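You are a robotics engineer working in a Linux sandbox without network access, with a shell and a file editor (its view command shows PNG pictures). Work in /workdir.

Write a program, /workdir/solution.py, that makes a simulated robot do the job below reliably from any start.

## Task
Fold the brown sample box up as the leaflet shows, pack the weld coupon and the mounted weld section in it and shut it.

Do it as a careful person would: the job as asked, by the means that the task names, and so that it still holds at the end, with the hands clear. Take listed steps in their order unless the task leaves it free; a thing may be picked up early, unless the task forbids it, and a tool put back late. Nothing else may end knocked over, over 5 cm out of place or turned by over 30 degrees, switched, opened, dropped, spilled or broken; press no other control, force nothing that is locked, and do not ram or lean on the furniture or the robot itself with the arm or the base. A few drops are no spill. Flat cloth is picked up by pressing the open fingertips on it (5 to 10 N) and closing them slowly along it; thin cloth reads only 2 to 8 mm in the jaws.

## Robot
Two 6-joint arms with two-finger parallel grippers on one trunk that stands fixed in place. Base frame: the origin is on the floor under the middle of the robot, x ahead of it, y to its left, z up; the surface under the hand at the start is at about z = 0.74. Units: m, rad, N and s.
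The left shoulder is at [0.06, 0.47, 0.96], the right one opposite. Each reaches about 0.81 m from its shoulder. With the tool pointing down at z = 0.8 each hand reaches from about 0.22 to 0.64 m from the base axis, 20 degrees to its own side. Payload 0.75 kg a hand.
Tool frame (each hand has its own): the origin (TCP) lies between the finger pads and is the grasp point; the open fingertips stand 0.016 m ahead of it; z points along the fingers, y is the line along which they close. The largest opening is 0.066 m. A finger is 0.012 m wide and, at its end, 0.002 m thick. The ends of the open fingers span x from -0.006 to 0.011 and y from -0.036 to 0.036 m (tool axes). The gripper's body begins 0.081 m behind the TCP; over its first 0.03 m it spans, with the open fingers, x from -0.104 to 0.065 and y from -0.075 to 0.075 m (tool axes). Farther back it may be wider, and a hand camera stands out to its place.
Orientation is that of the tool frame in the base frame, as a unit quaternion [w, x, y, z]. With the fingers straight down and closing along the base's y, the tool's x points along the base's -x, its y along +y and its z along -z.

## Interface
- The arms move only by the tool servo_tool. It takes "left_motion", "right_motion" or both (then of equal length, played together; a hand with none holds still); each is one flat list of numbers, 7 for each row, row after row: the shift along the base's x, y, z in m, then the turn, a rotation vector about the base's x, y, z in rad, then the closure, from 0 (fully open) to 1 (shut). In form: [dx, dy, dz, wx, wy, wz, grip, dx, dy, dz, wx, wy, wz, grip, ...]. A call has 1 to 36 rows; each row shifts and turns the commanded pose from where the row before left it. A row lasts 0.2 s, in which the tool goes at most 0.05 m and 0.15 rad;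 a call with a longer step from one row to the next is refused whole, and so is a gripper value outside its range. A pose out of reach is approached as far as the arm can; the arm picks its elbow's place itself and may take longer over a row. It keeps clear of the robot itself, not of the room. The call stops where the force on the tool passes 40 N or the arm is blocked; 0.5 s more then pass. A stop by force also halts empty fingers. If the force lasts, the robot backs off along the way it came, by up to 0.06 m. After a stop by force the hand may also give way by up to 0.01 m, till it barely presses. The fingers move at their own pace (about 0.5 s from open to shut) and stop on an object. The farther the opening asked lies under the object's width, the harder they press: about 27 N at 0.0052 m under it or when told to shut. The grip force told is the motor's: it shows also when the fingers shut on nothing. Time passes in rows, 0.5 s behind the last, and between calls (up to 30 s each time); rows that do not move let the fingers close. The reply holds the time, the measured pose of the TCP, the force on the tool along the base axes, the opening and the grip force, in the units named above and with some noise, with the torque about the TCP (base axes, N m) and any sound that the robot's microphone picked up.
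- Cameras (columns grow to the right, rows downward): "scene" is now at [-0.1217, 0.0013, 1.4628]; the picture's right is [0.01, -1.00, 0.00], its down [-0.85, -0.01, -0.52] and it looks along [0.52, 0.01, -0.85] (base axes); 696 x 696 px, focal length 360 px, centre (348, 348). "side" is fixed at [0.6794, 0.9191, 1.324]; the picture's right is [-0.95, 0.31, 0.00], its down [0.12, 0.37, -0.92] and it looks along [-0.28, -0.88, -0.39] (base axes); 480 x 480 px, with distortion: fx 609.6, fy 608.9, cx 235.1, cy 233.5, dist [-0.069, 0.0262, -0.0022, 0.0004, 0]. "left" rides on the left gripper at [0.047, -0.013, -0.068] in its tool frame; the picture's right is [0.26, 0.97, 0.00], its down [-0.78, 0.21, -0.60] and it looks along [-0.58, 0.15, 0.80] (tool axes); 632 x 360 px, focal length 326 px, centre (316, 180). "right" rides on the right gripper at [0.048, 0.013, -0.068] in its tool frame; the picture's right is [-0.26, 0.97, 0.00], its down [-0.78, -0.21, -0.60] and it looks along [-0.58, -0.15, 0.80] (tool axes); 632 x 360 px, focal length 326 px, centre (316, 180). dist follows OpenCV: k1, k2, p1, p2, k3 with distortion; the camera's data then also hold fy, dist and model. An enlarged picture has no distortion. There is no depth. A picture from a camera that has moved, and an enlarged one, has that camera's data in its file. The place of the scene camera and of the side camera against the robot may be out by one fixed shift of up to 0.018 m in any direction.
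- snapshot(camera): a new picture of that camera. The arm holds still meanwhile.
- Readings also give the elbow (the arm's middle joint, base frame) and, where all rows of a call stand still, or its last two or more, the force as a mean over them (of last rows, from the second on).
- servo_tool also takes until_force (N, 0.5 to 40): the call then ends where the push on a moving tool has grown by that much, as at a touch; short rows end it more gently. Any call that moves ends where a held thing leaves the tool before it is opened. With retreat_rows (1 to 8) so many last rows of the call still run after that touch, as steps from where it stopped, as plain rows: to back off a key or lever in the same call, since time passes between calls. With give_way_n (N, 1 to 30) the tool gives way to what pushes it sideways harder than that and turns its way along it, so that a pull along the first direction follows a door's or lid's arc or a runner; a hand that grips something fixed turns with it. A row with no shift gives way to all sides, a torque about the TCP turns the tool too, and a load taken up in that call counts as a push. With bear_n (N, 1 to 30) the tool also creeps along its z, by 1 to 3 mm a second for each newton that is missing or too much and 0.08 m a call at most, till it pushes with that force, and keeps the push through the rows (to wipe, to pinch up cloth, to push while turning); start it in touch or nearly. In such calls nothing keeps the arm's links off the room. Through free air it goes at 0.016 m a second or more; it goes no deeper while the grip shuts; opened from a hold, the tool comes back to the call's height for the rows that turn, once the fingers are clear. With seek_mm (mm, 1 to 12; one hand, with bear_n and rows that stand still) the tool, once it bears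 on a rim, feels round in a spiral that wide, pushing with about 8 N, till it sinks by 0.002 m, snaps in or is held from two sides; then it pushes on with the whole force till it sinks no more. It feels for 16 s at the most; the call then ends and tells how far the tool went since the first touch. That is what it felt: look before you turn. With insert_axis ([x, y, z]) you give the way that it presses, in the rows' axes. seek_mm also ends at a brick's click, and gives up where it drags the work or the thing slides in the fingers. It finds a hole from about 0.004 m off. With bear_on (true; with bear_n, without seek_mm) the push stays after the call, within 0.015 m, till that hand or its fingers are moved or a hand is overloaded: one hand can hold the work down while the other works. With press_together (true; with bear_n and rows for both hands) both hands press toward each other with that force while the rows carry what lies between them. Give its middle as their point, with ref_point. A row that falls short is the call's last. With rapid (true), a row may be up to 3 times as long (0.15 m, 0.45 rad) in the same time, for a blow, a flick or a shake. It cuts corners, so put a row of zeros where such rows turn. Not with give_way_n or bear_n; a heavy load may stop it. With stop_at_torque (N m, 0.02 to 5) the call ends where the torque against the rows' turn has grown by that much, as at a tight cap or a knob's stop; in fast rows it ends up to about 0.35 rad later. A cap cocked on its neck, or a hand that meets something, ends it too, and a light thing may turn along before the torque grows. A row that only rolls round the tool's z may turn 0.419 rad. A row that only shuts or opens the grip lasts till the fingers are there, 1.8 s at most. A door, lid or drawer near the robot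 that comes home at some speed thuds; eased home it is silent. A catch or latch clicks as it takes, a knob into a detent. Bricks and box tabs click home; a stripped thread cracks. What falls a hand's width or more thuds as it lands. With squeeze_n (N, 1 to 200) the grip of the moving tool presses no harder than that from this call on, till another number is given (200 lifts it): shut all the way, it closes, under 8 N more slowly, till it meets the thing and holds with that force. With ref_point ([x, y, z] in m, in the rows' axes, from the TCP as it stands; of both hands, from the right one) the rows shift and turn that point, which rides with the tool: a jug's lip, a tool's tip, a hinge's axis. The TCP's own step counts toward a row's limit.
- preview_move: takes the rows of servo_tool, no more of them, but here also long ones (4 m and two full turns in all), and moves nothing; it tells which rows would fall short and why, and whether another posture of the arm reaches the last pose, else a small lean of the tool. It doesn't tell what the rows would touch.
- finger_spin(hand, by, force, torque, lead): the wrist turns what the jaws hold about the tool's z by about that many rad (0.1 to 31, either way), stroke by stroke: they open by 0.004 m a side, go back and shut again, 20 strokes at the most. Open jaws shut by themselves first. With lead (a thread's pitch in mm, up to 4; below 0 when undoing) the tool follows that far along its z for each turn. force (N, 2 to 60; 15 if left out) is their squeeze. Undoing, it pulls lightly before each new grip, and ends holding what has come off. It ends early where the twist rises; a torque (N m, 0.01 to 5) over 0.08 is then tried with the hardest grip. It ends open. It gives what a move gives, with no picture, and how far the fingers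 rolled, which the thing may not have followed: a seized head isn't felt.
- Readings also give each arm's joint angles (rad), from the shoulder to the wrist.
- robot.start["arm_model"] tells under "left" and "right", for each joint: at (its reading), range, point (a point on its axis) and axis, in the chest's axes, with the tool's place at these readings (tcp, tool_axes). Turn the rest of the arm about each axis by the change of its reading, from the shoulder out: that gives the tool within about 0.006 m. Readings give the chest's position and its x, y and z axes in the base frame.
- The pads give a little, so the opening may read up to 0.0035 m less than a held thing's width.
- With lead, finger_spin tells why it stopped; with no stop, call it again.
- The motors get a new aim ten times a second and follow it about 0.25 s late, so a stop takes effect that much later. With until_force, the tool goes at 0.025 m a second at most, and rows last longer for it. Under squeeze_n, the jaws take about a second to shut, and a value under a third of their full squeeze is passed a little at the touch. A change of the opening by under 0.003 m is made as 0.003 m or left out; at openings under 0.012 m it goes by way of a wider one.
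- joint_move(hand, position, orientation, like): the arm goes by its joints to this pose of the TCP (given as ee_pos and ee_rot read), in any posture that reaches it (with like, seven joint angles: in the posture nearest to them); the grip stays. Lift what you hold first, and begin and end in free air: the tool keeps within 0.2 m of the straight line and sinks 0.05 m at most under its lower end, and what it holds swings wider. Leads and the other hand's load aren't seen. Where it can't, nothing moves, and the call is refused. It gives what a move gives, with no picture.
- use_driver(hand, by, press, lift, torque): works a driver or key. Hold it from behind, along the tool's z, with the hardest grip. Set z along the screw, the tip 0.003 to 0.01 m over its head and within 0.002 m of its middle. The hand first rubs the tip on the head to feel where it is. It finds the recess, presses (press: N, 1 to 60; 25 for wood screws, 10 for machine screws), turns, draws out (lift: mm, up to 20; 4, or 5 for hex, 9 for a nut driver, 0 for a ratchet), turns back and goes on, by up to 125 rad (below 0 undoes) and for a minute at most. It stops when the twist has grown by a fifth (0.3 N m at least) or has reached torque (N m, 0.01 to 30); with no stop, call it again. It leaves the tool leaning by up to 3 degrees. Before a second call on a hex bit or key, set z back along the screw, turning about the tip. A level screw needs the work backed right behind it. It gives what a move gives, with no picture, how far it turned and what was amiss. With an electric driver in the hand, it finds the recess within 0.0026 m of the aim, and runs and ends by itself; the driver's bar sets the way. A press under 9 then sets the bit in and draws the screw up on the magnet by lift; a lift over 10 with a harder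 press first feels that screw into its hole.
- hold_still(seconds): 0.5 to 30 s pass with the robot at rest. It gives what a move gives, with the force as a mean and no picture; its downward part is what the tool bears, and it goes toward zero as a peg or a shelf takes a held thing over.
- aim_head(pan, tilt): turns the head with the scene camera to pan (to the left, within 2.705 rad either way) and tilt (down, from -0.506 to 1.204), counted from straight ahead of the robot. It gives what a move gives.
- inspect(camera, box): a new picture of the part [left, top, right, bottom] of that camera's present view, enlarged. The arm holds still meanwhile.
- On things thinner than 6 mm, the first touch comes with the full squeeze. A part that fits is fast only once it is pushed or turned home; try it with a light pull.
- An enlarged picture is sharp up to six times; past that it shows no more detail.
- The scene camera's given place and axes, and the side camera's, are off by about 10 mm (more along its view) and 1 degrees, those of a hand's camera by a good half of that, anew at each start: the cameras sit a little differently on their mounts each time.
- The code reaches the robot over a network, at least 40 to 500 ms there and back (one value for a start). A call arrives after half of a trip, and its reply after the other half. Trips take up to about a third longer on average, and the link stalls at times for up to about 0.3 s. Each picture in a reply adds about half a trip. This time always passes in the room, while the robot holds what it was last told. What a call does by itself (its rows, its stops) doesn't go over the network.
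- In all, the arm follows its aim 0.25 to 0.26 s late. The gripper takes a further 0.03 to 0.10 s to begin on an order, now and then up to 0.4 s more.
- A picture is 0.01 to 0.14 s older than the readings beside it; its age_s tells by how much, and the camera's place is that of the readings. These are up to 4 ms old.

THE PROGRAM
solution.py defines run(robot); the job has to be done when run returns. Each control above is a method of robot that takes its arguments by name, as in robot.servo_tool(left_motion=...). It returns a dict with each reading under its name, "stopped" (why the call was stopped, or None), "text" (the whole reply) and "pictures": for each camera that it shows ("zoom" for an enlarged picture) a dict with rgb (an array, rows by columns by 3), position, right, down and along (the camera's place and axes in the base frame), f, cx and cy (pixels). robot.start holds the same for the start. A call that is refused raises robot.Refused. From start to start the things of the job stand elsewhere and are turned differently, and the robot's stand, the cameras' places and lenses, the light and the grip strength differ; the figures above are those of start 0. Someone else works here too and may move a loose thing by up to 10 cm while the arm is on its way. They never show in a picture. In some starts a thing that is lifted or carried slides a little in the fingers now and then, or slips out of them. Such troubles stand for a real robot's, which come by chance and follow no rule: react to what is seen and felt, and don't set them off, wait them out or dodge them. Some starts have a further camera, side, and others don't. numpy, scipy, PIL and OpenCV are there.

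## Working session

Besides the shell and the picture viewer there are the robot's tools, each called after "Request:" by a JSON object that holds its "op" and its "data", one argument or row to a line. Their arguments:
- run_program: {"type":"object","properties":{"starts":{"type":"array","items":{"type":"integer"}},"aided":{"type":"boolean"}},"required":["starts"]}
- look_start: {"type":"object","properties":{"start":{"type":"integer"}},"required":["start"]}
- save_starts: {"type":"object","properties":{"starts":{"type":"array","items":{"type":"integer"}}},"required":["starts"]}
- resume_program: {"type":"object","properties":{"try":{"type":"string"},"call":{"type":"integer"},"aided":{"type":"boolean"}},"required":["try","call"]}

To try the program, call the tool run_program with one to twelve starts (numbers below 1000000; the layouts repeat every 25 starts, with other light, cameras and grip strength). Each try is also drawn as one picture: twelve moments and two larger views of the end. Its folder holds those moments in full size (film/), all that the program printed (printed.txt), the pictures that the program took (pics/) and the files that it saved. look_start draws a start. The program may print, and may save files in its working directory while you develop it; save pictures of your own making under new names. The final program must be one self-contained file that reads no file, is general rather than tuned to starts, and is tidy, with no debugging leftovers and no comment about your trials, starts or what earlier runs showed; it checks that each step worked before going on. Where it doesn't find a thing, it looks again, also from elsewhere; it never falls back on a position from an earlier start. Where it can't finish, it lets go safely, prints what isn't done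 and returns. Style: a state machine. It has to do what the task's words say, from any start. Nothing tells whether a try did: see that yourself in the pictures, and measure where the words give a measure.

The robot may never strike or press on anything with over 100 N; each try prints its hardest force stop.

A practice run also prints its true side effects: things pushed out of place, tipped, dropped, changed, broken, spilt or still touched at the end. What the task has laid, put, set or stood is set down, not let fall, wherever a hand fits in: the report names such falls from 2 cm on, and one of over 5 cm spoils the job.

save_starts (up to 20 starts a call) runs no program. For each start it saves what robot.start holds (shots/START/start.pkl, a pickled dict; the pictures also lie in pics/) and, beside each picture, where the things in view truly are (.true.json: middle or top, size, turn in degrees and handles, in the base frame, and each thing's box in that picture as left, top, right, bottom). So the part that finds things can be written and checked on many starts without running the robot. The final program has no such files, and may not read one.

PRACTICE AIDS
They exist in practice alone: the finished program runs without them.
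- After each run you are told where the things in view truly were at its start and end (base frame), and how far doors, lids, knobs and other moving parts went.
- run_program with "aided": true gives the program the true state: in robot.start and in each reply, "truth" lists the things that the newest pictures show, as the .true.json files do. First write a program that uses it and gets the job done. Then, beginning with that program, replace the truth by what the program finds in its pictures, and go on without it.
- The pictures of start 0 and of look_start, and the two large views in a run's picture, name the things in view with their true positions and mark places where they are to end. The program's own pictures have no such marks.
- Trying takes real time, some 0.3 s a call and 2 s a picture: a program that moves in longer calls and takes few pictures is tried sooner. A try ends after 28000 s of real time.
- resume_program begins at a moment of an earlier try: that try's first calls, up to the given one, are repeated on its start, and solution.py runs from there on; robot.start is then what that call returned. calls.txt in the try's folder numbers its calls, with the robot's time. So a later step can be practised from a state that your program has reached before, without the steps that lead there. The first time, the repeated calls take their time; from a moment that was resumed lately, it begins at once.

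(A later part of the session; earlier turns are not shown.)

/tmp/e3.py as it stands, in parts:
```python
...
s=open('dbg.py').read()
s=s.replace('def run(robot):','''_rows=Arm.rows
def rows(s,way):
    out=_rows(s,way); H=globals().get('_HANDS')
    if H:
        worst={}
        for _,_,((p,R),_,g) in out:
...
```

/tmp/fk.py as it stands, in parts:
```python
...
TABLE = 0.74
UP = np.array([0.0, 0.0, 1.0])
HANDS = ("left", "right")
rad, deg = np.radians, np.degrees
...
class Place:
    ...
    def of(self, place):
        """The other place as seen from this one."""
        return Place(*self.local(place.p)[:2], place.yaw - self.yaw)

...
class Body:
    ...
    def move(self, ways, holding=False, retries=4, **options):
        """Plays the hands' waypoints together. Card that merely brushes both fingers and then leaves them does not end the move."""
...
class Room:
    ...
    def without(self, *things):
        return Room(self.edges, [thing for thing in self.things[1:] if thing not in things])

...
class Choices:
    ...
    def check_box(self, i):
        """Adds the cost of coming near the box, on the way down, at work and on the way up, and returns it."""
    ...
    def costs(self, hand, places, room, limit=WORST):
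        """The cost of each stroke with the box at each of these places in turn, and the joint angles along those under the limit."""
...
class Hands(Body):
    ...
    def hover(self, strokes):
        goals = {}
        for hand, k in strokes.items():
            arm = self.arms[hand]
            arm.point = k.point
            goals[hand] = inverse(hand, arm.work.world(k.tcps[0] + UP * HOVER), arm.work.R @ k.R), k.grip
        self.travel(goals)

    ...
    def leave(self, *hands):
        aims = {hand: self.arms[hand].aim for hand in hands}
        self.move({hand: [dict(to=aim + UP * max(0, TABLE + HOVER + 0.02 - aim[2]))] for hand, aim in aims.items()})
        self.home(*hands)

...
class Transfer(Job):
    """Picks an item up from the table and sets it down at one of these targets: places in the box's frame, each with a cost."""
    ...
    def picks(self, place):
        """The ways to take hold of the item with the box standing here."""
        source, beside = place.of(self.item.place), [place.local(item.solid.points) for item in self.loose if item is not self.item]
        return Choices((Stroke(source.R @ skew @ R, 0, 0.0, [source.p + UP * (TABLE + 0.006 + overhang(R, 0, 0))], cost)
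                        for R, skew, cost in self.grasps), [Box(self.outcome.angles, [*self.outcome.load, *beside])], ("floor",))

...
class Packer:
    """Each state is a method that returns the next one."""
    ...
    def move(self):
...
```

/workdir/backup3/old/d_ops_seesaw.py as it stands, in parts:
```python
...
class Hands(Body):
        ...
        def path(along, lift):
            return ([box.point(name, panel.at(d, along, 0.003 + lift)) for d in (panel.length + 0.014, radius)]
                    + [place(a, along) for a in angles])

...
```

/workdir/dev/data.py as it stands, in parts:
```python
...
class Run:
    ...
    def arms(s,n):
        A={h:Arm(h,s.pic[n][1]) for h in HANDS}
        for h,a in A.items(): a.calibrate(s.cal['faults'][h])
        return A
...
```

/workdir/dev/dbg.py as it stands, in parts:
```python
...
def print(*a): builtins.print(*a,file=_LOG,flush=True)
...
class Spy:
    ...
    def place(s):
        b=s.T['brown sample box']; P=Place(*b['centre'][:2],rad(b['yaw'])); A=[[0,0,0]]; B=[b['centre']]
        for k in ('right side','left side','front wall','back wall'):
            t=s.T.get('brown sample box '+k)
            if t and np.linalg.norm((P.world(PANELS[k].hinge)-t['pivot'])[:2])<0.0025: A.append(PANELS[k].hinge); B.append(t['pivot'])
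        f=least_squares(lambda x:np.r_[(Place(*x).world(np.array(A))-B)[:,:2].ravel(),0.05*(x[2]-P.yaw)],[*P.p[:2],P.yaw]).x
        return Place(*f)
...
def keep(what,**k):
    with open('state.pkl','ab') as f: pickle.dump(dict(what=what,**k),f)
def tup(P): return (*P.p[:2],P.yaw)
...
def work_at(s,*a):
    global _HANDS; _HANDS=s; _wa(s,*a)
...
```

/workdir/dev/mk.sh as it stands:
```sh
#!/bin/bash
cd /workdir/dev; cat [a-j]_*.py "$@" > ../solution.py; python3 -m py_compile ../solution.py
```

View /tmp/a.png

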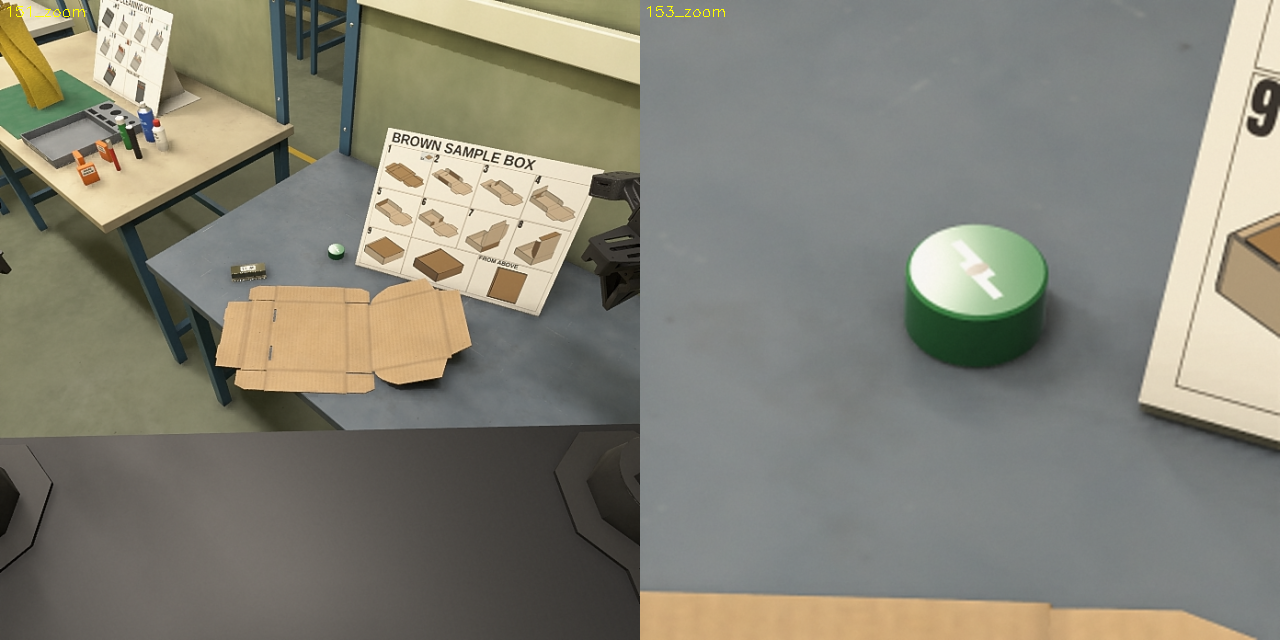

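```bash
cd /workdir/dev; cat > x_exp.py <<'EOF'

def choose(s):
    H,r=s.hands,s.hands.robot
    for item in s.loose:
        T=Transfer(s.box,item,s.loose,[(s.place.of(item.place),0)],TABLE); picks=T.picks(s.place)
        room=s.room.without(*(i.solid for i in s.loose))
        C={h:picks.costs(h,[s.place],room)[0] for h in HANDS}; hand=min(HANDS,key=lambda h:C[h].min()); c=C[hand].copy()
        done=[]
        for i in np.argsort(c):
            k=picks.strokes[i]; tilt=round(deg(np.arcsin(k.R[2,0]))/15)
            if c[i]>5 or tilt in done or len(done)>=3 or picks.check_box(i)>3: continue
            done.append(tilt)
            H.work_at(s.place,s.box,room); H.hover({hand:k}); arm=H.arms[hand]
            for up in (0.1,0.045):
                H.move({hand:[dict(to=k.path[0]+UP*up),{},{}]})
                r.snapshot(camera=hand)
                keep('wrist',n=r.n,hand=hand,up=up,tilt=tilt,name=item.name,place=tup(item.place),p=arm.p,R=arm.R,mount=s.eyes.wrists[hand][0],fingers=s.eyes.wrists[hand][1],colours=vars(s.eyes.wrists[hand][2]),T=dict(r.T))
                t=r.T[item.name]; print('  wrist',r.n,item.name,up,tilt,np.round(t['centre'],3),t['yaw'])
            H.move({hand:[dict(to=k.path[0]+UP*0.1)]})
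        if done: H.leave(hand)
Packer.choose=choose
EOF
./mk.sh dbg.py x_cmp.py x_exp.py; cd /tmp && python3 -c "
import sys; sys.path.insert(0,'/workdir'); import solution; print('ok')"; cat /workdir/dev/e_see.py | head -90
```

```text
ok


# ---------------------------------------------------------------- pictures

NAMES = list(PANELS)
CREASES = NAMES[1:]
FINGER_END = {side: np.array([(x + k * half, side * (33 + y), z) for k in (-1, 1)
                              for x, z, half, ys in ((3.4, 16, 5, (0, 1.6)), (0.56, -34, 18.6, (4.16, 21.7))) for y in ys]) * MM
              for side in (-1, 1)}


def blurred(image, sigma):
    return cv2.GaussianBlur(image.astype(np.float32), (0, 0), sigma)


def sample(image, uv):
    """The image at a list or a grid of pixel places."""
    if not len(uv):
        return np.zeros(uv.shape[:-1] + image.shape[2:])
    values = cv2.remap(image, np.float32(uv - 0.5).reshape(len(uv), -1, 2), None, cv2.INTER_LINEAR, borderMode=cv2.BORDER_REPLICATE)
    return values.reshape(uv.shape[:-1] + image.shape[2:])


class View:
    """A picture with its camera. `warm` is high on card and low on the table; `hidden` marks where the robot is in the way."""

    def __init__(self, picture):
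        self.R = np.array([picture[axis] for axis in ("right", "down", "along")], float).T
        self.R, self.p = Rotation.from_matrix(self.R).as_matrix(), np.array(picture["position"], float)
        self.f, self.centre = picture["f"], np.array([picture["cx"], picture["cy"]])
        self.rgb = blurred(picture["rgb"], 0.7)
        total = self.rgb.sum(2) + 30
        self.warm, self.light = (self.rgb[..., 0] - self.rgb[..., 2]) / total, np.log(total)
        self.size = np.array(total.shape[::-1])
        self.hidden = np.zeros(total.shape, np.float32)

    def shifted(self, fault):
        view = copy(self)
        view.p, view.R = self.p + fault[:3], rot(fault[3:]) @ self.R
        return view

    def project(self, points):
        seen = (points - self.p) @ self.R
        return seen[..., :2] / np.maximum(seen[..., 2:], 0.01) * self.f + self.centre

    def on_plane(self, uv, height):
        rays = np.concatenate([(uv - self.centre) / self.f, np.ones_like(uv[..., :1])], -1) @ self.R.T
        return self.p + rays * (height - self.p[2]) / np.minimum(rays[..., 2:], -0.02)

    def gradient(self, points, directions):
        """How the pictures of these points move along these directions when the points move."""
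        seen = (points - self.p) @ self.R
        return (np.c_[directions, -np.sum(directions * seen[:, :2], 1) / seen[:, 2]] * self.f / seen[:, 2:]) @ self.R.T


def make_rims(step=0.005):
    """Points along the cut edges of all panels, on both faces: panel, point, the edge's outward normal and the face's."""
    rims = []
    for number, (name, panel) in enumerate(PANELS.items()):
        for a, b in zip(panel.corners, np.roll(panel.corners, -1, 0)):
            out, count = unit(np.cross(b - a, UP)), round(np.linalg.norm(b - a) / step)
            for point in a + np.outer((np.arange(count) + 0.5) / max(count, 1), b - a):
                joined = any(p.solid.distance(point[None] + out * 0.001)[0] < 0 for n, p in PANELS.items() if n != name)
                rims += [(number, joined, *(point + face * CARD / 2), *out, *face) for face in (UP, -UP)]
    rims = np.array(rims)
    return rims[:, 0].astype(int), rims[:, 1] > 0, rims[:, 2:5], rims[:, 5:8], rims[:, 8:]


RIM_PANEL, RIM_JOINED, RIM_POINT, RIM_OUT, RIM_FACE = make_rims()
FLAT_OUTLINES = [ConvexHull(panel.corners[:, :2]).equations for panel in PANELS.values()]


def hits(frames, eye, points):
    """For each panel and each point, how far along the line of sight the panel lies, with the point at 1."""
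    reach = np.full((len(frames), len(points)), np.inf)
    for row, (R, p), outline in zip(reach, frames, FLAT_OUTLINES):
        start, way = (eye - p) @ R, (points - eye) @ R
        share = (np.copysign(CARD / 2, start[2]) - start[2]) / (way[:, 2] + 1e-12)
        inside = ((start[:2] + share[:, None] * way[:, :2]) @ outline[:, :2].T + outline[:, 2]).max(1) < 0
        row[inside & (share > 0)] = share[inside & (share > 0)]
    return reach


class Outline:
    """The box's visible edges in one view: their points, the panels they are on, and whether they stand against other card."""

    def __init__(self, view, box, margin=0.004):
        frames = [box.frame(name) for name in NAMES]
        R, p = (np.array(part)[RIM_PANEL] for part in zip(*frames))
        points, out, face = ((R @ v[..., None])[..., 0] for v in (RIM_POINT, RIM_OUT, RIM_FACE))
```

Request:
{"op": "run_program", "data": {
  "starts": [100,102,117,118,119,109,122,111],
  "aided": true
}}

```text
start 100: the program ran to its end; ended at 231 s after 112 calls; force stops 0; side effects: none; picture: runs/060_start100/film.png
truly, at the start (base frame, m): brown sample box middle [0.432, -0.221, 0.741], turned 137.0 degrees; weld coupon middle [0.432, 0.088, 0.749], turned -180.0 degrees; brown sample box inside top [0.43, -0.223, 0.743], turned 137.0 degrees; mounted weld section middle [0.384, 0.005, 0.749], turned 178.0 degrees; brown sample box right front ear middle [0.421, -0.064, 0.741], turned to -0.0 degrees (shut 90.0, open 0.0); sample box leaflet middle [0.556, -0.446, 0.873], turned -137.0 degrees; brown sample box right side middle [0.347, -0.142, 0.741], turned to 0.0 degrees (shut 90.0, open 0.0); brown sample box back wall middle [0.359, -0.299, 0.741], turned to -0.0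 degrees (shut 90.0, open 0.0); brown sample box left back ear middle [0.444, -0.377, 0.741], turned to 0.0 degrees (shut 90.0, open 0.0); brown sample box left side middle [0.516, -0.301, 0.741], turned to 0.0 degrees (shut 90.0, open 0.0); brown sample box lid middle [0.29, -0.372, 0.741], turned to 0.0 degrees (shut 90.0, open 0.0); brown sample box wall top middle [0.523, -0.124, 0.741], turned to -0.0 degrees (shut 90.0, open 0.0); brown sample box front wall middle [0.504, -0.144, 0.741], turned to -0.0 degrees (shut 90.0, open 0.0); brown sample box left lid wing middle [0.365, -0.446, 0.741], turned to 0.0 degrees (shut 90.0, open 0.0); brown sample box inner wall middle [0.541, -0.105, 0.741], turned to 0.0 degrees (shut 90.0, open 0.0); brown sample box right back ear middle [0.275, -0.219, 0.741], turned to 0.0 degrees (shut 90.0, open 0.0)
truly, at the end (base frame, m): brown sample box middle [0.432, -0.221, 0.741], turned 137.0 degrees; weld coupon middle [0.432, 0.088, 0.749], turned -180.0 degrees; brown sample box inside top [0.43, -0.223, 0.743], turned 137.0 degrees; mounted weld section middle [0.384, 0.005, 0.749], turned 178.0 degrees; brown sample box lid flap middle [0.225, -0.442, 0.741], turned to 0.0 degrees (shut 90.0, open 0.0); brown sample box lid middle [0.29, -0.372, 0.741], turned to 0.0 degrees (shut 90.0, open 0.0); brown sample box left lid wing middle [0.365, -0.446, 0.741], turned to 0.0 degrees (shut 90.0, open 0.0); brown sample box right lid wing middle [0.211, -0.302, 0.741], turned to 0.0 degrees (shut 90.0, open 0.0); brown sample box back wall middle [0.359, -0.299, 0.741], turned to -0.0 degrees (shut 90.0, open 0.0); brown sample box left back ear middle [0.444, -0.377, 0.741], turned to 0.0 degrees (shut 90.0, open 0.0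); brown sample box right back ear middle [0.275, -0.219, 0.741], turned to 0.0 degrees (shut 90.0, open 0.0); sample box leaflet middle [0.556, -0.446, 0.873], turned -137.0 degrees; brown sample box left side middle [0.516, -0.301, 0.741], turned to 0.0 degrees (shut 90.0, open 0.0); brown sample box right side middle [0.347, -0.142, 0.741], turned to 0.0 degrees (shut 90.0, open 0.0)
truly, parts that move: brown sample box right front ear turns from 90 (shut) to 0 (open) degrees: -0 at the start, -0 to -0 on the way, -0 at the end; brown sample box right side turns from 90 (shut) to 0 (open) degrees: 0 at the start, 0 to 0 on the way, 0 at the end; brown sample box back wall turns from 90 (shut) to 0 (open) degrees: -0 at the start, -0 to -0 on the way, -0 at the end; brown sample box left back ear turns from 90 (shut) to 0 (open) degrees: 0 at the start, 0 to 0 on the way, 0 at the end; brown sample box left side turns from 90 (shut) to 0 (open) degrees: 0 at the start, 0 to 0 on the way, 0 at the end; brown sample box lid turns from 90 (shut) to 0 (open) degrees: 0 at the start, 0 to 0 on the way, 0 at the end; brown sample box wall top turns from 90 (shut) to 0 (open) degrees: -0 at the start, -0 to -0 on the way, -0 at the end; brown sample box front wall turns from 90 (shut) to 0 (open) degrees: -0 at the start, -0 to -0 on the way, -0 at the end

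start 102: the program ran to its end; ended at 183 s after 106 calls; force stops 0; side effects: none; picture: runs/060_start102/film.png
truly, at the start (base frame, m): brown sample box middle [0.444, -0.081, 0.741], turned -162.0 degrees; weld coupon middle [0.51, 0.349, 0.749], turned -161.0 degrees; brown sample box inside top [0.445, -0.083, 0.743], turned -162.0 degrees; mounted weld section middle [0.578, 0.233, 0.749], turned -120.0 degrees; brown sample box right front ear middle [0.301, -0.014, 0.741], turned to -0.0 degrees (shut 90.0, open 0.0); brown sample box right side middle [0.334, -0.117, 0.741], turned to 0.0 degrees (shut 90.0, open 0.0); window case middle [0.345, 0.948, 0.766], turned -6.0 degrees; lens brush middle [0.432, 0.945, 0.786], turned -90.0 degrees; brown sample box front wall middle [0.412, 0.02, 0.741], turned to -0.0 degrees (shut 90.0, open 0.0); brown sample box wall top middle [0.403, 0.046, 0.741], turned to -0.0 degrees (shut 90.0, open 0.0); brown sample box right back ear middle [0.367, -0.217, 0.741], turned to 0.0 degrees (shut 90.0, open 0.0); brown sample box inner wall middle [0.395, 0.071, 0.741], turned to 0.0 degrees (shut 90.0, open 0.0); brown sample box back wall middle [0.477, -0.182, 0.741], turned to -0.0 degrees (shut 90.0, open 0.0); window case middle [0.36, 1.02, 0.766], turned -98.0 degrees; inspection penlight middle [0.512, 0.958, 0.788], turned -90.0 degrees; window case middle [0.44, 1.02, 0.766], turned -84.0 degrees
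truly, at the end (base frame, m): brown sample box middle [0.444, -0.081, 0.741], turned -162.0 degrees; weld coupon middle [0.51, 0.349, 0.749], turned -161.0 degrees; brown sample box inside top [0.445, -0.083, 0.743], turned -162.0 degrees; mounted weld section middle [0.667, 0.195, 0.749], turned -121.0 degrees; brown sample box right lid wing middle [0.409, -0.313, 0.741], turned to 0.0 degrees (shut 90.0, open 0.0); brown sample box right back ear middle [0.367, -0.217, 0.741], turned to 0.0 degrees (shut 90.0, open 0.0); brown sample box lid flap middle [0.538, -0.369, 0.741], turned to 0.0 degrees (shut 90.0, open 0.0); brown sample box lid middle [0.508, -0.277, 0.741], turned to 0.0 degrees (shut 90.0, open 0.0); brown sample box right side middle [0.334, -0.117, 0.741], turned to 0.0 degrees (shut 90.0, open 0.0); brown sample box back wall middle [0.477, -0.182, 0.741], turned to -0.0 degrees (shut 90.0, open 0.0)
truly, parts that move: brown sample box right front ear turns from 90 (shut) to 0 (open) degrees: -0 at the start, -0 to -0 on the way, -0 at the end; brown sample box right side turns from 90 (shut) to 0 (open) degrees: 0 at the start, 0 to 0 on the way, 0 at the end; brown sample box front wall turns from 90 (shut) to 0 (open) degrees: -0 at the start, -0 to -0 on the way, -0 at the end; brown sample box wall top turns from 90 (shut) to 0 (open) degrees: -0 at the start, -0 to -0 on the way, -0 at the end; brown sample box right back ear turns from 90 (shut) to 0 (open) degrees: 0 at the start, 0 to 0 on the way, 0 at the end; brown sample box inner wall turns from 90 (shut) to 0 (open) degrees: 0 at the start, 0 to 0 on the way, 0 at the end; brown sample box back wall turns from 90 (shut) to 0 (open) degrees: -0 at the start, -0 to -0 on the way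, -0 at the end; brown sample box right lid wing turns from 90 (shut) to 0 (open) degrees: 0 at the start, 0 to 0 on the way, 0 at the end

start 117: the program ran to its end; ended at 257 s after 110 calls; force stops 0; side effects: none; picture: runs/060_start117/film.png
truly, at the start (base frame, m): brown sample box middle [0.345, -0.15, 0.741], turned 157.0 degrees; weld coupon middle [0.627, 0.124, 0.749], turned 97.0 degrees; brown sample box inside top [0.345, -0.152, 0.743], turned 157.0 degrees; mounted weld section middle [0.623, -0.09, 0.749], turned -149.0 degrees; brown sample box back wall middle [0.305, -0.248, 0.741], turned to -0.0 degrees (shut 90.0, open 0.0); brown sample box left back ear middle [0.411, -0.291, 0.741], turned to 0.0 degrees (shut 90.0, open 0.0); brown sample box left side middle [0.452, -0.194, 0.741], turned to 0.0 degrees (shut 90.0, open 0.0); brown sample box inner wall middle [0.407, -0.002, 0.741], turned to 0.0 degrees (shut 90.0, open 0.0); brown sample box right front ear middle [0.28, -0.006, 0.741], turned to -0.0 degrees (shut 90.0, open 0.0); brown sample box wall top middle [0.396, -0.027, 0.741], turned to -0.0 degrees (shut 90.0, open 0.0); brown sample box front wall middle [0.386, -0.052, 0.741], turned to -0.0 degrees (shut 90.0, open 0.0); brown sample box lid middle [0.266, -0.34, 0.741], turned to 0.0 degrees (shut 90.0, open 0.0); brown sample box right back ear middle [0.198, -0.203, 0.741], turned to 0.0 degrees (shut 90.0, open 0.0); brown sample box right side middle [0.238, -0.106, 0.741], turned to 0.0 degrees (shut 90.0, open 0.0); brown sample box left lid wing middle [0.362, -0.384, 0.741], turned to 0.0 degrees (shut 90.0, open 0.0); brown sample box left front ear middle [0.493, -0.095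, 0.741], turned to -0.0 degrees (shut 90.0, open 0.0)
truly, at the end (base frame, m): brown sample box middle [0.345, -0.15, 0.741], turned 157.0 degrees; weld coupon middle [0.627, 0.124, 0.749], turned 97.0 degrees; brown sample box inside top [0.345, -0.152, 0.743], turned 157.0 degrees; mounted weld section middle [0.623, -0.09, 0.749], turned -149.0 degrees; brown sample box lid flap middle [0.229, -0.429, 0.741], turned to 0.0 degrees (shut 90.0, open 0.0); brown sample box lid middle [0.266, -0.34, 0.741], turned to 0.0 degrees (shut 90.0, open 0.0); brown sample box left lid wing middle [0.362, -0.384, 0.741], turned to 0.0 degrees (shut 90.0, open 0.0); brown sample box right lid wing middle [0.167, -0.303, 0.741], turned to 0.0 degrees (shut 90.0, open 0.0); brown sample box back wall middle [0.305, -0.248, 0.741], turned to -0.0 degrees (shut 90.0, open 0.0); brown sample box left back ear middle [0.411, -0.291, 0.741], turned to 0.0 degrees (shut 90.0, open 0.0); brown sample box right back ear middle [0.198, -0.203, 0.741], turned to 0.0 degrees (shut 90.0, open 0.0); brown sample box left side middle [0.452, -0.194, 0.741], turned to 0.0 degrees (shut 90.0, open 0.0); brown sample box right side middle [0.238, -0.106, 0.741], turned to 0.0 degrees (shut 90.0, open 0.0); sample box leaflet middle [0.65, -0.361, 0.873], turned -114.0 degrees
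truly, parts that move: brown sample box back wall turns from 90 (shut) to 0 (open) degrees: -0 at the start, -0 to -0 on the way, -0 at the end; brown sample box left back ear turns from 90 (shut) to 0 (open) degrees: 0 at the start, 0 to 0 on the way, 0 at the end; brown sample box left side turns from 90 (shut) to 0 (open) degrees: 0 at the start, 0 to 0 on the way, 0 at the end; brown sample box inner wall turns from 90 (shut) to 0 (open) degrees: 0 at the start, 0 to 0 on the way, 0 at the end; brown sample box right front ear turns from 90 (shut) to 0 (open) degrees: -0 at the start, -0 to -0 on the way, -0 at the end; brown sample box wall top turns from 90 (shut) to 0 (open) degrees: -0 at the start, -0 to -0 on the way, -0 at the end; brown sample box front wall turns from 90 (shut) to 0 (open) degrees: -0 at the start, -0 to -0 on the way, -0 at the end; brown sample box lid turns from 90 (shut) to 0 (open) degrees: 0 at the start, 0 to 0 on the way, 0 at the end

start 118: the program ran to its end; ended at 209 s after 111 calls; force stops 0; side effects: none; picture: runs/060_start118/film.png
truly, at the start (base frame, m): brown sample box middle [0.415, -0.026, 0.741], turned 151.0 degrees; weld coupon middle [0.415, 0.284, 0.749], turned -66.0 degrees; brown sample box inside top [0.414, -0.028, 0.743], turned 151.0 degrees; mounted weld section middle [0.552, 0.219, 0.749], turned -41.0 degrees; brown sample box back wall middle [0.363, -0.118, 0.741], turned to -0.0 degrees (shut 90.0, open 0.0); brown sample box right back ear middle [0.263, -0.061, 0.741], turned to 0.0 degrees (shut 90.0, open 0.0); brown sample box right side middle [0.314, 0.031, 0.741], turned to 0.0 degrees (shut 90.0, open 0.0); brown sample box lid middle [0.314, -0.206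, 0.741], turned to -0.0 degrees (shut 90.0, open 0.0); brown sample box right lid wing middle [0.22, -0.157, 0.741], turned to 0.0 degrees (shut 90.0, open 0.0); brown sample box left back ear middle [0.464, -0.175, 0.741], turned to 0.0 degrees (shut 90.0, open 0.0); brown sample box left side middle [0.516, -0.083, 0.741], turned to 0.0 degrees (shut 90.0, open 0.0); brown sample box front wall middle [0.467, 0.066, 0.741], turned to -0.0 degrees (shut 90.0, open 0.0); brown sample box right front ear middle [0.367, 0.124, 0.741], turned to -0.0 degrees (shut 90.0, open 0.0); brown sample box inner wall middle [0.494, 0.113, 0.741], turned to -0.0 degrees (shut 90.0, open 0.0); brown sample box wall top middle [0.481, 0.09, 0.741], turned to -0.0 degrees (shut 90.0, open 0.0); brown sample box left lid wing middle [0.404, -0.26, 0.741], turned to 0.0 degrees (shut 90.0, open 0.0)
truly, at the end (base frame, m): brown sample box middle [0.415, -0.026, 0.741], turned 151.0 degrees; weld coupon middle [0.415, 0.284, 0.749], turned -66.0 degrees; brown sample box inside top [0.414, -0.028, 0.743], turned 151.0 degrees; mounted weld section middle [0.552, 0.219, 0.749], turned -41.0 degrees; brown sample box lid flap middle [0.267, -0.289, 0.741], turned to 0.0 degrees (shut 90.0, open 0.0); brown sample box left lid wing middle [0.404, -0.26, 0.741], turned to 0.0 degrees (shut 90.0, open 0.0); brown sample box lid middle [0.314, -0.206, 0.741], turned to -0.0 degrees (shut 90.0, open 0.0); brown sample box right lid wing middle [0.22, -0.157, 0.741], turned to 0.0 degrees (shut 90.0, open 0.0); brown sample box right front ear middle [0.367, 0.124, 0.741], turned to -0.0 degrees (shut 90.0, open 0.0); brown sample box left back ear middle [0.464, -0.175, 0.741], turned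 to 0.0 degrees (shut 90.0, open 0.0); brown sample box back wall middle [0.363, -0.118, 0.741], turned to -0.0 degrees (shut 90.0, open 0.0)
truly, parts that move: brown sample box back wall turns from 90 (shut) to 0 (open) degrees: -0 at the start, -0 to -0 on the way, -0 at the end; brown sample box right back ear turns from 90 (shut) to 0 (open) degrees: 0 at the start, 0 to 0 on the way, 0 at the end; brown sample box right side turns from 90 (shut) to 0 (open) degrees: 0 at the start, 0 to 0 on the way, 0 at the end; brown sample box lid turns from 90 (shut) to 0 (open) degrees: -0 at the start, -0 to -0 on the way, -0 at the end; brown sample box right lid wing turns from 90 (shut) to 0 (open) degrees: 0 at the start, 0 to 0 on the way, 0 at the end; brown sample box left back ear turns from 90 (shut) to 0 (open) degrees: 0 at the start, 0 to 0 on the way, 0 at the end; brown sample box left side turns from 90 (shut) to 0 (open) degrees: 0 at the start, 0 to 0 on the way, 0 at the end; brown sample box front wall turns from 90 (shut) to 0 (open) degrees: -0 at the start, -0 to -0 on the way, -0 at the end

start 119: the program ran to its end; ended at 199 s after 108 calls; force stops 0; side effects: none; picture: runs/060_start119/film.png
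truly, at the start (base frame, m): brown sample box middle [0.373, -0.007, 0.741], turned 144.0 degrees; weld coupon middle [0.418, 0.223, 0.749], turned 0.0 degrees; brown sample box inside top [0.372, -0.009, 0.743], turned 144.0 degrees; mounted weld section middle [0.48, 0.296, 0.749], turned 20.0 degrees; brown sample box back wall middle [0.31, -0.092, 0.741], turned to -0.0 degrees (shut 90.0, open 0.0); brown sample box left back ear middle [0.403, -0.161, 0.741], turned to 0.0 degrees (shut 90.0, open 0.0); brown sample box left side middle [0.466, -0.076, 0.741], turned to 0.0 degrees (shut 90.0, open 0.0); brown sample box right back ear middle [0.218, -0.023, 0.741], turned to 0.0 degrees (shut 90.0, open 0.0); brown sample box lid middle [0.25, -0.173, 0.741], turned to -0.0 degrees (shut 90.0, open 0.0); brown sample box right side middle [0.28, 0.061, 0.741], turned to 0.0 degrees (shut 90.0, open 0.0); brown sample box front wall middle [0.436, 0.078, 0.741], turned to -0.0 degrees (shut 90.0, open 0.0); brown sample box left lid wing middle [0.333, -0.238, 0.741], turned to 0.0 degrees (shut 90.0, open 0.0); brown sample box right lid wing middle [0.164, -0.113, 0.741], turned to 0.0 degrees (shut 90.0, open 0.0); brown sample box left front ear middle [0.53, 0.01, 0.741], turned to -0.0 degrees (shut 90.0, open 0.0); brown sample box wall top middle [0.452, 0.1, 0.741], turned to -0.0 degrees (shut 90.0, open 0.0); brown sample box right front ear middle [0.344, 0.148, 0.741], turned to -0.0 degrees (shut 90.0, open 0.0)
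truly, at the end (base frame, m): brown sample box middle [0.373, -0.007, 0.741], turned 144.0 degrees; weld coupon middle [0.418, 0.223, 0.749], turned 0.0 degrees; brown sample box inside top [0.372, -0.009, 0.743], turned 144.0 degrees; mounted weld section middle [0.48, 0.296, 0.749], turned 20.0 degrees; brown sample box lid flap middle [0.193, -0.251, 0.741], turned to 0.0 degrees (shut 90.0, open 0.0); brown sample box left lid wing middle [0.333, -0.238, 0.741], turned to 0.0 degrees (shut 90.0, open 0.0); brown sample box lid middle [0.25, -0.173, 0.741], turned to -0.0 degrees (shut 90.0, open 0.0); brown sample box right front ear middle [0.344, 0.148, 0.741], turned to -0.0 degrees (shut 90.0, open 0.0); brown sample box left back ear middle [0.403, -0.161, 0.741], turned to 0.0 degrees (shut 90.0, open 0.0); brown sample box right lid wing middle [0.164, -0.113, 0.741], turned to 0.0 degrees (shut 90.0, open 0.0); brown sample box back wall middle [0.31, -0.092, 0.741], turned to -0.0 degrees (shut 90.0, open 0.0)
truly, parts that move: brown sample box back wall turns from 90 (shut) to 0 (open) degrees: -0 at the start, -0 to -0 on the way, -0 at the end; brown sample box left back ear turns from 90 (shut) to 0 (open) degrees: 0 at the start, 0 to 0 on the way, 0 at the end; brown sample box left side turns from 90 (shut) to 0 (open) degrees: 0 at the start, 0 to 0 on the way, 0 at the end; brown sample box right back ear turns from 90 (shut) to 0 (open) degrees: 0 at the start, 0 to 0 on the way, 0 at the end; brown sample box lid turns from 90 (shut) to 0 (open) degrees: -0 at the start, -0 to -0 on the way, -0 at the end; brown sample box right side turns from 90 (shut) to 0 (open) degrees: 0 at the start, 0 to 0 on the way, 0 at the end; brown sample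 box front wall turns from 90 (shut) to 0 (open) degrees: -0 at the start, -0 to -0 on the way, -0 at the end; brown sample box left lid wing turns from 90 (shut) to 0 (open) degrees: 0 at the start, 0 to 0 on the way, 0 at the end

start 109: the program ran to its end; ended at 176 s after 95 calls; force stops 0; side effects: none; picture: runs/060_start109/film.png
truly, at the start (base frame, m): brown sample box middle [0.362, -0.177, 0.741], turned 164.0 degrees; weld coupon middle [0.517, 0.048, 0.749], turned 12.0 degrees; brown sample box inside top [0.361, -0.179, 0.743], turned 164.0 degrees; mounted weld section middle [0.67, 0.137, 0.749], turned 95.0 degrees; brown sample box back wall middle [0.333, -0.279, 0.741], turned to -0.0 degrees (shut 90.0, open 0.0); brown sample box left side middle [0.473, -0.209, 0.741], turned to 0.0 degrees (shut 90.0, open 0.0); brown sample box left back ear middle [0.444, -0.31, 0.741], turned to 0.0 degrees (shut 90.0, open 0.0); brown sample box right side middle [0.25, -0.146, 0.741], turned to 0.0 degrees (shut 90.0, open 0.0); brown sample box right back ear middle [0.222, -0.247, 0.741], turned to 0.0 degrees (shut 90.0, open 0.0); brown sample box front wall middle [0.39, -0.075, 0.741], turned to -0.0 degrees (shut 90.0, open 0.0); brown sample box lid middle [0.306, -0.376, 0.741], turned to 0.0 degrees (shut 90.0, open 0.0); brown sample box wall top middle [0.398, -0.049, 0.741], turned to -0.0 degrees (shut 90.0, open 0.0); brown sample box left front ear middle [0.502, -0.105, 0.741], turned to -0.0 degrees (shut 90.0, open 0.0); brown sample box left lid wing middle [0.406, -0.407, 0.741], turned to 0.0 degrees (shut 90.0, open 0.0); brown sample box right front ear middle [0.28, -0.042, 0.741], turned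 to -0.0 degrees (shut 90.0, open 0.0); brown sample box inner wall middle [0.405, -0.023, 0.741], turned to 0.0 degrees (shut 90.0, open 0.0)
truly, at the end (base frame, m): brown sample box middle [0.362, -0.177, 0.741], turned 164.0 degrees; weld coupon middle [0.517, 0.048, 0.749], turned 12.0 degrees; brown sample box inside top [0.361, -0.179, 0.743], turned 164.0 degrees; mounted weld section middle [0.67, 0.137, 0.749], turned 95.0 degrees; brown sample box lid flap middle [0.279, -0.468, 0.741], turned to 0.0 degrees (shut 90.0, open 0.0); brown sample box lid middle [0.306, -0.376, 0.741], turned to 0.0 degrees (shut 90.0, open 0.0); brown sample box right lid wing middle [0.203, -0.35, 0.741], turned to 0.0 degrees (shut 90.0, open 0.0); brown sample box left lid wing middle [0.406, -0.407, 0.741], turned to 0.0 degrees (shut 90.0, open 0.0); brown sample box back wall middle [0.333, -0.279, 0.741], turned to -0.0 degrees (shut 90.0, open 0.0); brown sample box right back ear middle [0.222, -0.247, 0.741], turned to 0.0 degrees (shut 90.0, open 0.0); brown sample box left back ear middle [0.444, -0.31, 0.741], turned to 0.0 degrees (shut 90.0, open 0.0); brown sample box right side middle [0.25, -0.146, 0.741], turned to 0.0 degrees (shut 90.0, open 0.0); sample box leaflet middle [0.636, -0.428, 0.873], turned -141.0 degrees; brown sample box left side middle [0.473, -0.209, 0.741], turned to 0.0 degrees (shut 90.0, open 0.0)
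truly, parts that move: brown sample box back wall turns from 90 (shut) to 0 (open) degrees: -0 at the start, -0 to -0 on the way, -0 at the end; brown sample box left side turns from 90 (shut) to 0 (open) degrees: 0 at the start, 0 to 0 on the way, 0 at the end; brown sample box left back ear turns from 90 (shut) to 0 (open) degrees: 0 at the start, 0 to 0 on the way, 0 at the end; brown sample box right side turns from 90 (shut) to 0 (open) degrees: 0 at the start, 0 to 0 on the way, 0 at the end; brown sample box right back ear turns from 90 (shut) to 0 (open) degrees: 0 at the start, 0 to 0 on the way, 0 at the end; brown sample box front wall turns from 90 (shut) to 0 (open) degrees: -0 at the start, -0 to -0 on the way, -0 at the end; brown sample box lid turns from 90 (shut) to 0 (open) degrees: 0 at the start, 0 to 0 on the way, 0 at the end; brown sample box wall top turns from 90 (shut) to 0 (open) degrees: -0 at the start, -0 to -0 on the way, -0 at the end

start 122: the program ran to its end; ended at 184 s after 107 calls; force stops 0; side effects: none; picture: runs/060_start122/film.png
truly, at the start (base frame, m): brown sample box middle [0.308, 0.006, 0.741], turned 160.0 degrees; weld coupon middle [0.266, 0.298, 0.749], turned -58.0 degrees; brown sample box inside top [0.307, 0.004, 0.743], turned 160.0 degrees; mounted weld section middle [0.561, 0.234, 0.749], turned -172.0 degrees; brown sample box left side middle [0.416, -0.035, 0.741], turned to 0.0 degrees (shut 90.0, open 0.0); brown sample box back wall middle [0.271, -0.094, 0.741], turned to -0.0 degrees (shut 90.0, open 0.0); brown sample box left back ear middle [0.379, -0.133, 0.741], turned to 0.0 degrees (shut 90.0, open 0.0); brown sample box front wall middle [0.345, 0.105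, 0.741], turned to -0.0 degrees (shut 90.0, open 0.0); brown sample box left front ear middle [0.454, 0.066, 0.741], turned to -0.0 degrees (shut 90.0, open 0.0); brown sample box wall top middle [0.355, 0.13, 0.741], turned to -0.0 degrees (shut 90.0, open 0.0); brown sample box inner wall middle [0.364, 0.156, 0.741], turned to -0.0 degrees (shut 90.0, open 0.0); brown sample box right side middle [0.2, 0.046, 0.741], turned to 0.0 degrees (shut 90.0, open 0.0); brown sample box lid middle [0.236, -0.188, 0.741], turned to -0.0 degrees (shut 90.0, open 0.0); brown sample box right front ear middle [0.237, 0.147, 0.741], turned to -0.0 degrees (shut 90.0, open 0.0); brown sample box left lid wing middle [0.334, -0.228, 0.741], turned to 0.0 degrees (shut 90.0, open 0.0); brown sample box lid flap middle [0.202, -0.278, 0.741], turned to 0.0 degrees (shut 90.0, open 0.0)
truly, at the end (base frame, m): brown sample box middle [0.308, 0.006, 0.741], turned 160.0 degrees; weld coupon middle [0.266, 0.298, 0.749], turned -58.0 degrees; brown sample box inside top [0.307, 0.004, 0.743], turned 160.0 degrees; mounted weld section middle [0.561, 0.234, 0.749], turned -172.0 degrees; brown sample box lid flap middle [0.202, -0.278, 0.741], turned to 0.0 degrees (shut 90.0, open 0.0); brown sample box left lid wing middle [0.334, -0.228, 0.741], turned to 0.0 degrees (shut 90.0, open 0.0); brown sample box lid middle [0.236, -0.188, 0.741], turned to -0.0 degrees (shut 90.0, open 0.0); brown sample box right front ear middle [0.237, 0.147, 0.741], turned to -0.0 degrees (shut 90.0, open 0.0); brown sample box inner wall middle [0.364, 0.156, 0.741], turned to -0.0 degrees (shut 90.0, open 0.0); brown sample box left back ear middle [0.379, -0.133, 0.741], turned to 0.0 degrees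 (shut 90.0, open 0.0); brown sample box wall top middle [0.355, 0.13, 0.741], turned to -0.0 degrees (shut 90.0, open 0.0); brown sample box back wall middle [0.271, -0.094, 0.741], turned to -0.0 degrees (shut 90.0, open 0.0); brown sample box front wall middle [0.345, 0.105, 0.741], turned to -0.0 degrees (shut 90.0, open 0.0)
truly, parts that move: brown sample box left side turns from 90 (shut) to 0 (open) degrees: 0 at the start, 0 to 0 on the way, 0 at the end; brown sample box back wall turns from 90 (shut) to 0 (open) degrees: -0 at the start, -0 to -0 on the way, -0 at the end; brown sample box left back ear turns from 90 (shut) to 0 (open) degrees: 0 at the start, 0 to 0 on the way, 0 at the end; brown sample box front wall turns from 90 (shut) to 0 (open) degrees: -0 at the start, -0 to -0 on the way, -0 at the end; brown sample box left front ear turns from 90 (shut) to 0 (open) degrees: -0 at the start, -0 to -0 on the way, -0 at the end; brown sample box wall top turns from 90 (shut) to 0 (open) degrees: -0 at the start, -0 to -0 on the way, -0 at the end; brown sample box inner wall turns from 90 (shut) to 0 (open) degrees: -0 at the start, -0 to -0 on the way, -0 at the end; brown sample box right side turns from 90 (shut) to 0 (open) degrees: 0 at the start, 0 to 0 on the way, 0 at the end

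start 111: the program ran to its end; ended at 186 s after 107 calls; force stops 0; side effects: none; picture: runs/060_start111/film.png
truly, at the start (base frame, m): brown sample box middle [0.435, 0.037, 0.741], turned 165.0 degrees; weld coupon middle [0.573, 0.251, 0.749], turned -176.0 degrees; brown sample box inside top [0.434, 0.035, 0.743], turned 165.0 degrees; mounted weld section middle [0.345, 0.286, 0.749], turned -17.0 degrees; brown sample box right front ear middle [0.351, 0.17, 0.741], turned to -0.0 degrees (shut 90.0, open 0.0); brown sample box inner wall middle [0.476, 0.191, 0.741], turned to 0.0 degrees (shut 90.0, open 0.0); brown sample box wall top middle [0.469, 0.165, 0.741], turned to -0.0 degrees (shut 90.0, open 0.0); brown sample box front wall middle [0.462, 0.139, 0.741], turned to -0.0 degrees (shut 90.0, open 0.0); brown sample box right back ear middle [0.296, -0.035, 0.741], turned to 0.0 degrees (shut 90.0, open 0.0); brown sample box right side middle [0.323, 0.066, 0.741], turned to 0.0 degrees (shut 90.0, open 0.0); brown sample box right lid wing middle [0.279, -0.139, 0.741], turned to 0.0 degrees (shut 90.0, open 0.0); brown sample box back wall middle [0.408, -0.066, 0.741], turned to -0.0 degrees (shut 90.0, open 0.0); brown sample box lid middle [0.382, -0.163, 0.741], turned to 0.0 degrees (shut 90.0, open 0.0); brown sample box left front ear middle [0.574, 0.111, 0.741], turned to -0.0 degrees (shut 90.0, open 0.0); brown sample box lid flap middle [0.357, -0.255, 0.741], turned to 0.0 degrees (shut 90.0, open 0.0); brown sample box left back ear middle [0.519, -0.095, 0.741], turned to 0.0 degrees (shut 90.0, open 0.0)
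truly, at the end (base frame, m): brown sample box middle [0.435, 0.037, 0.741], turned 165.0 degrees; weld coupon middle [0.573, 0.251, 0.749], turned -176.0 degrees; brown sample box inside top [0.434, 0.035, 0.743], turned 165.0 degrees; mounted weld section middle [0.345, 0.286, 0.749], turned -17.0 degrees; brown sample box lid flap middle [0.357, -0.255, 0.741], turned to 0.0 degrees (shut 90.0, open 0.0); brown sample box right front ear middle [0.351, 0.17, 0.741], turned to -0.0 degrees (shut 90.0, open 0.0); brown sample box right lid wing middle [0.279, -0.139, 0.741], turned to 0.0 degrees (shut 90.0, open 0.0); brown sample box lid middle [0.382, -0.163, 0.741], turned to 0.0 degrees (shut 90.0, open 0.0); brown sample box left lid wing middle [0.483, -0.193, 0.741], turned to 0.0 degrees (shut 90.0, open 0.0); brown sample box inner wall middle [0.476, 0.191, 0.741], turned to 0.0 degrees (shut 90.0, open 0.0); brown sample box wall top middle [0.469, 0.165, 0.741], turned to -0.0 degrees (shut 90.0, open 0.0); brown sample box front wall middle [0.462, 0.139, 0.741], turned to -0.0 degrees (shut 90.0, open 0.0)
truly, parts that move: brown sample box right front ear turns from 90 (shut) to 0 (open) degrees: -0 at the start, -0 to -0 on the way, -0 at the end; brown sample box inner wall turns from 90 (shut) to 0 (open) degrees: 0 at the start, 0 to 0 on the way, 0 at the end; brown sample box wall top turns from 90 (shut) to 0 (open) degrees: -0 at the start, -0 to -0 on the way, -0 at the end; brown sample box front wall turns from 90 (shut) to 0 (open) degrees: -0 at the start, -0 to -0 on the way, -0 at the end; brown sample box right back ear turns from 90 (shut) to 0 (open) degrees: 0 at the start, 0 to 0 on the way, 0 at the end; brown sample box right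 side turns from 90 (shut) to 0 (open) degrees: 0 at the start, 0 to 0 on the way, 0 at the end; brown sample box right lid wing turns from 90 (shut) to 0 (open) degrees: 0 at the start, 0 to 0 on the way, 0 at the end; brown sample box back wall turns from 90 (shut) to 0 (open) degrees: -0 at the start, -0 to -0 on the way, -0 at the end
```

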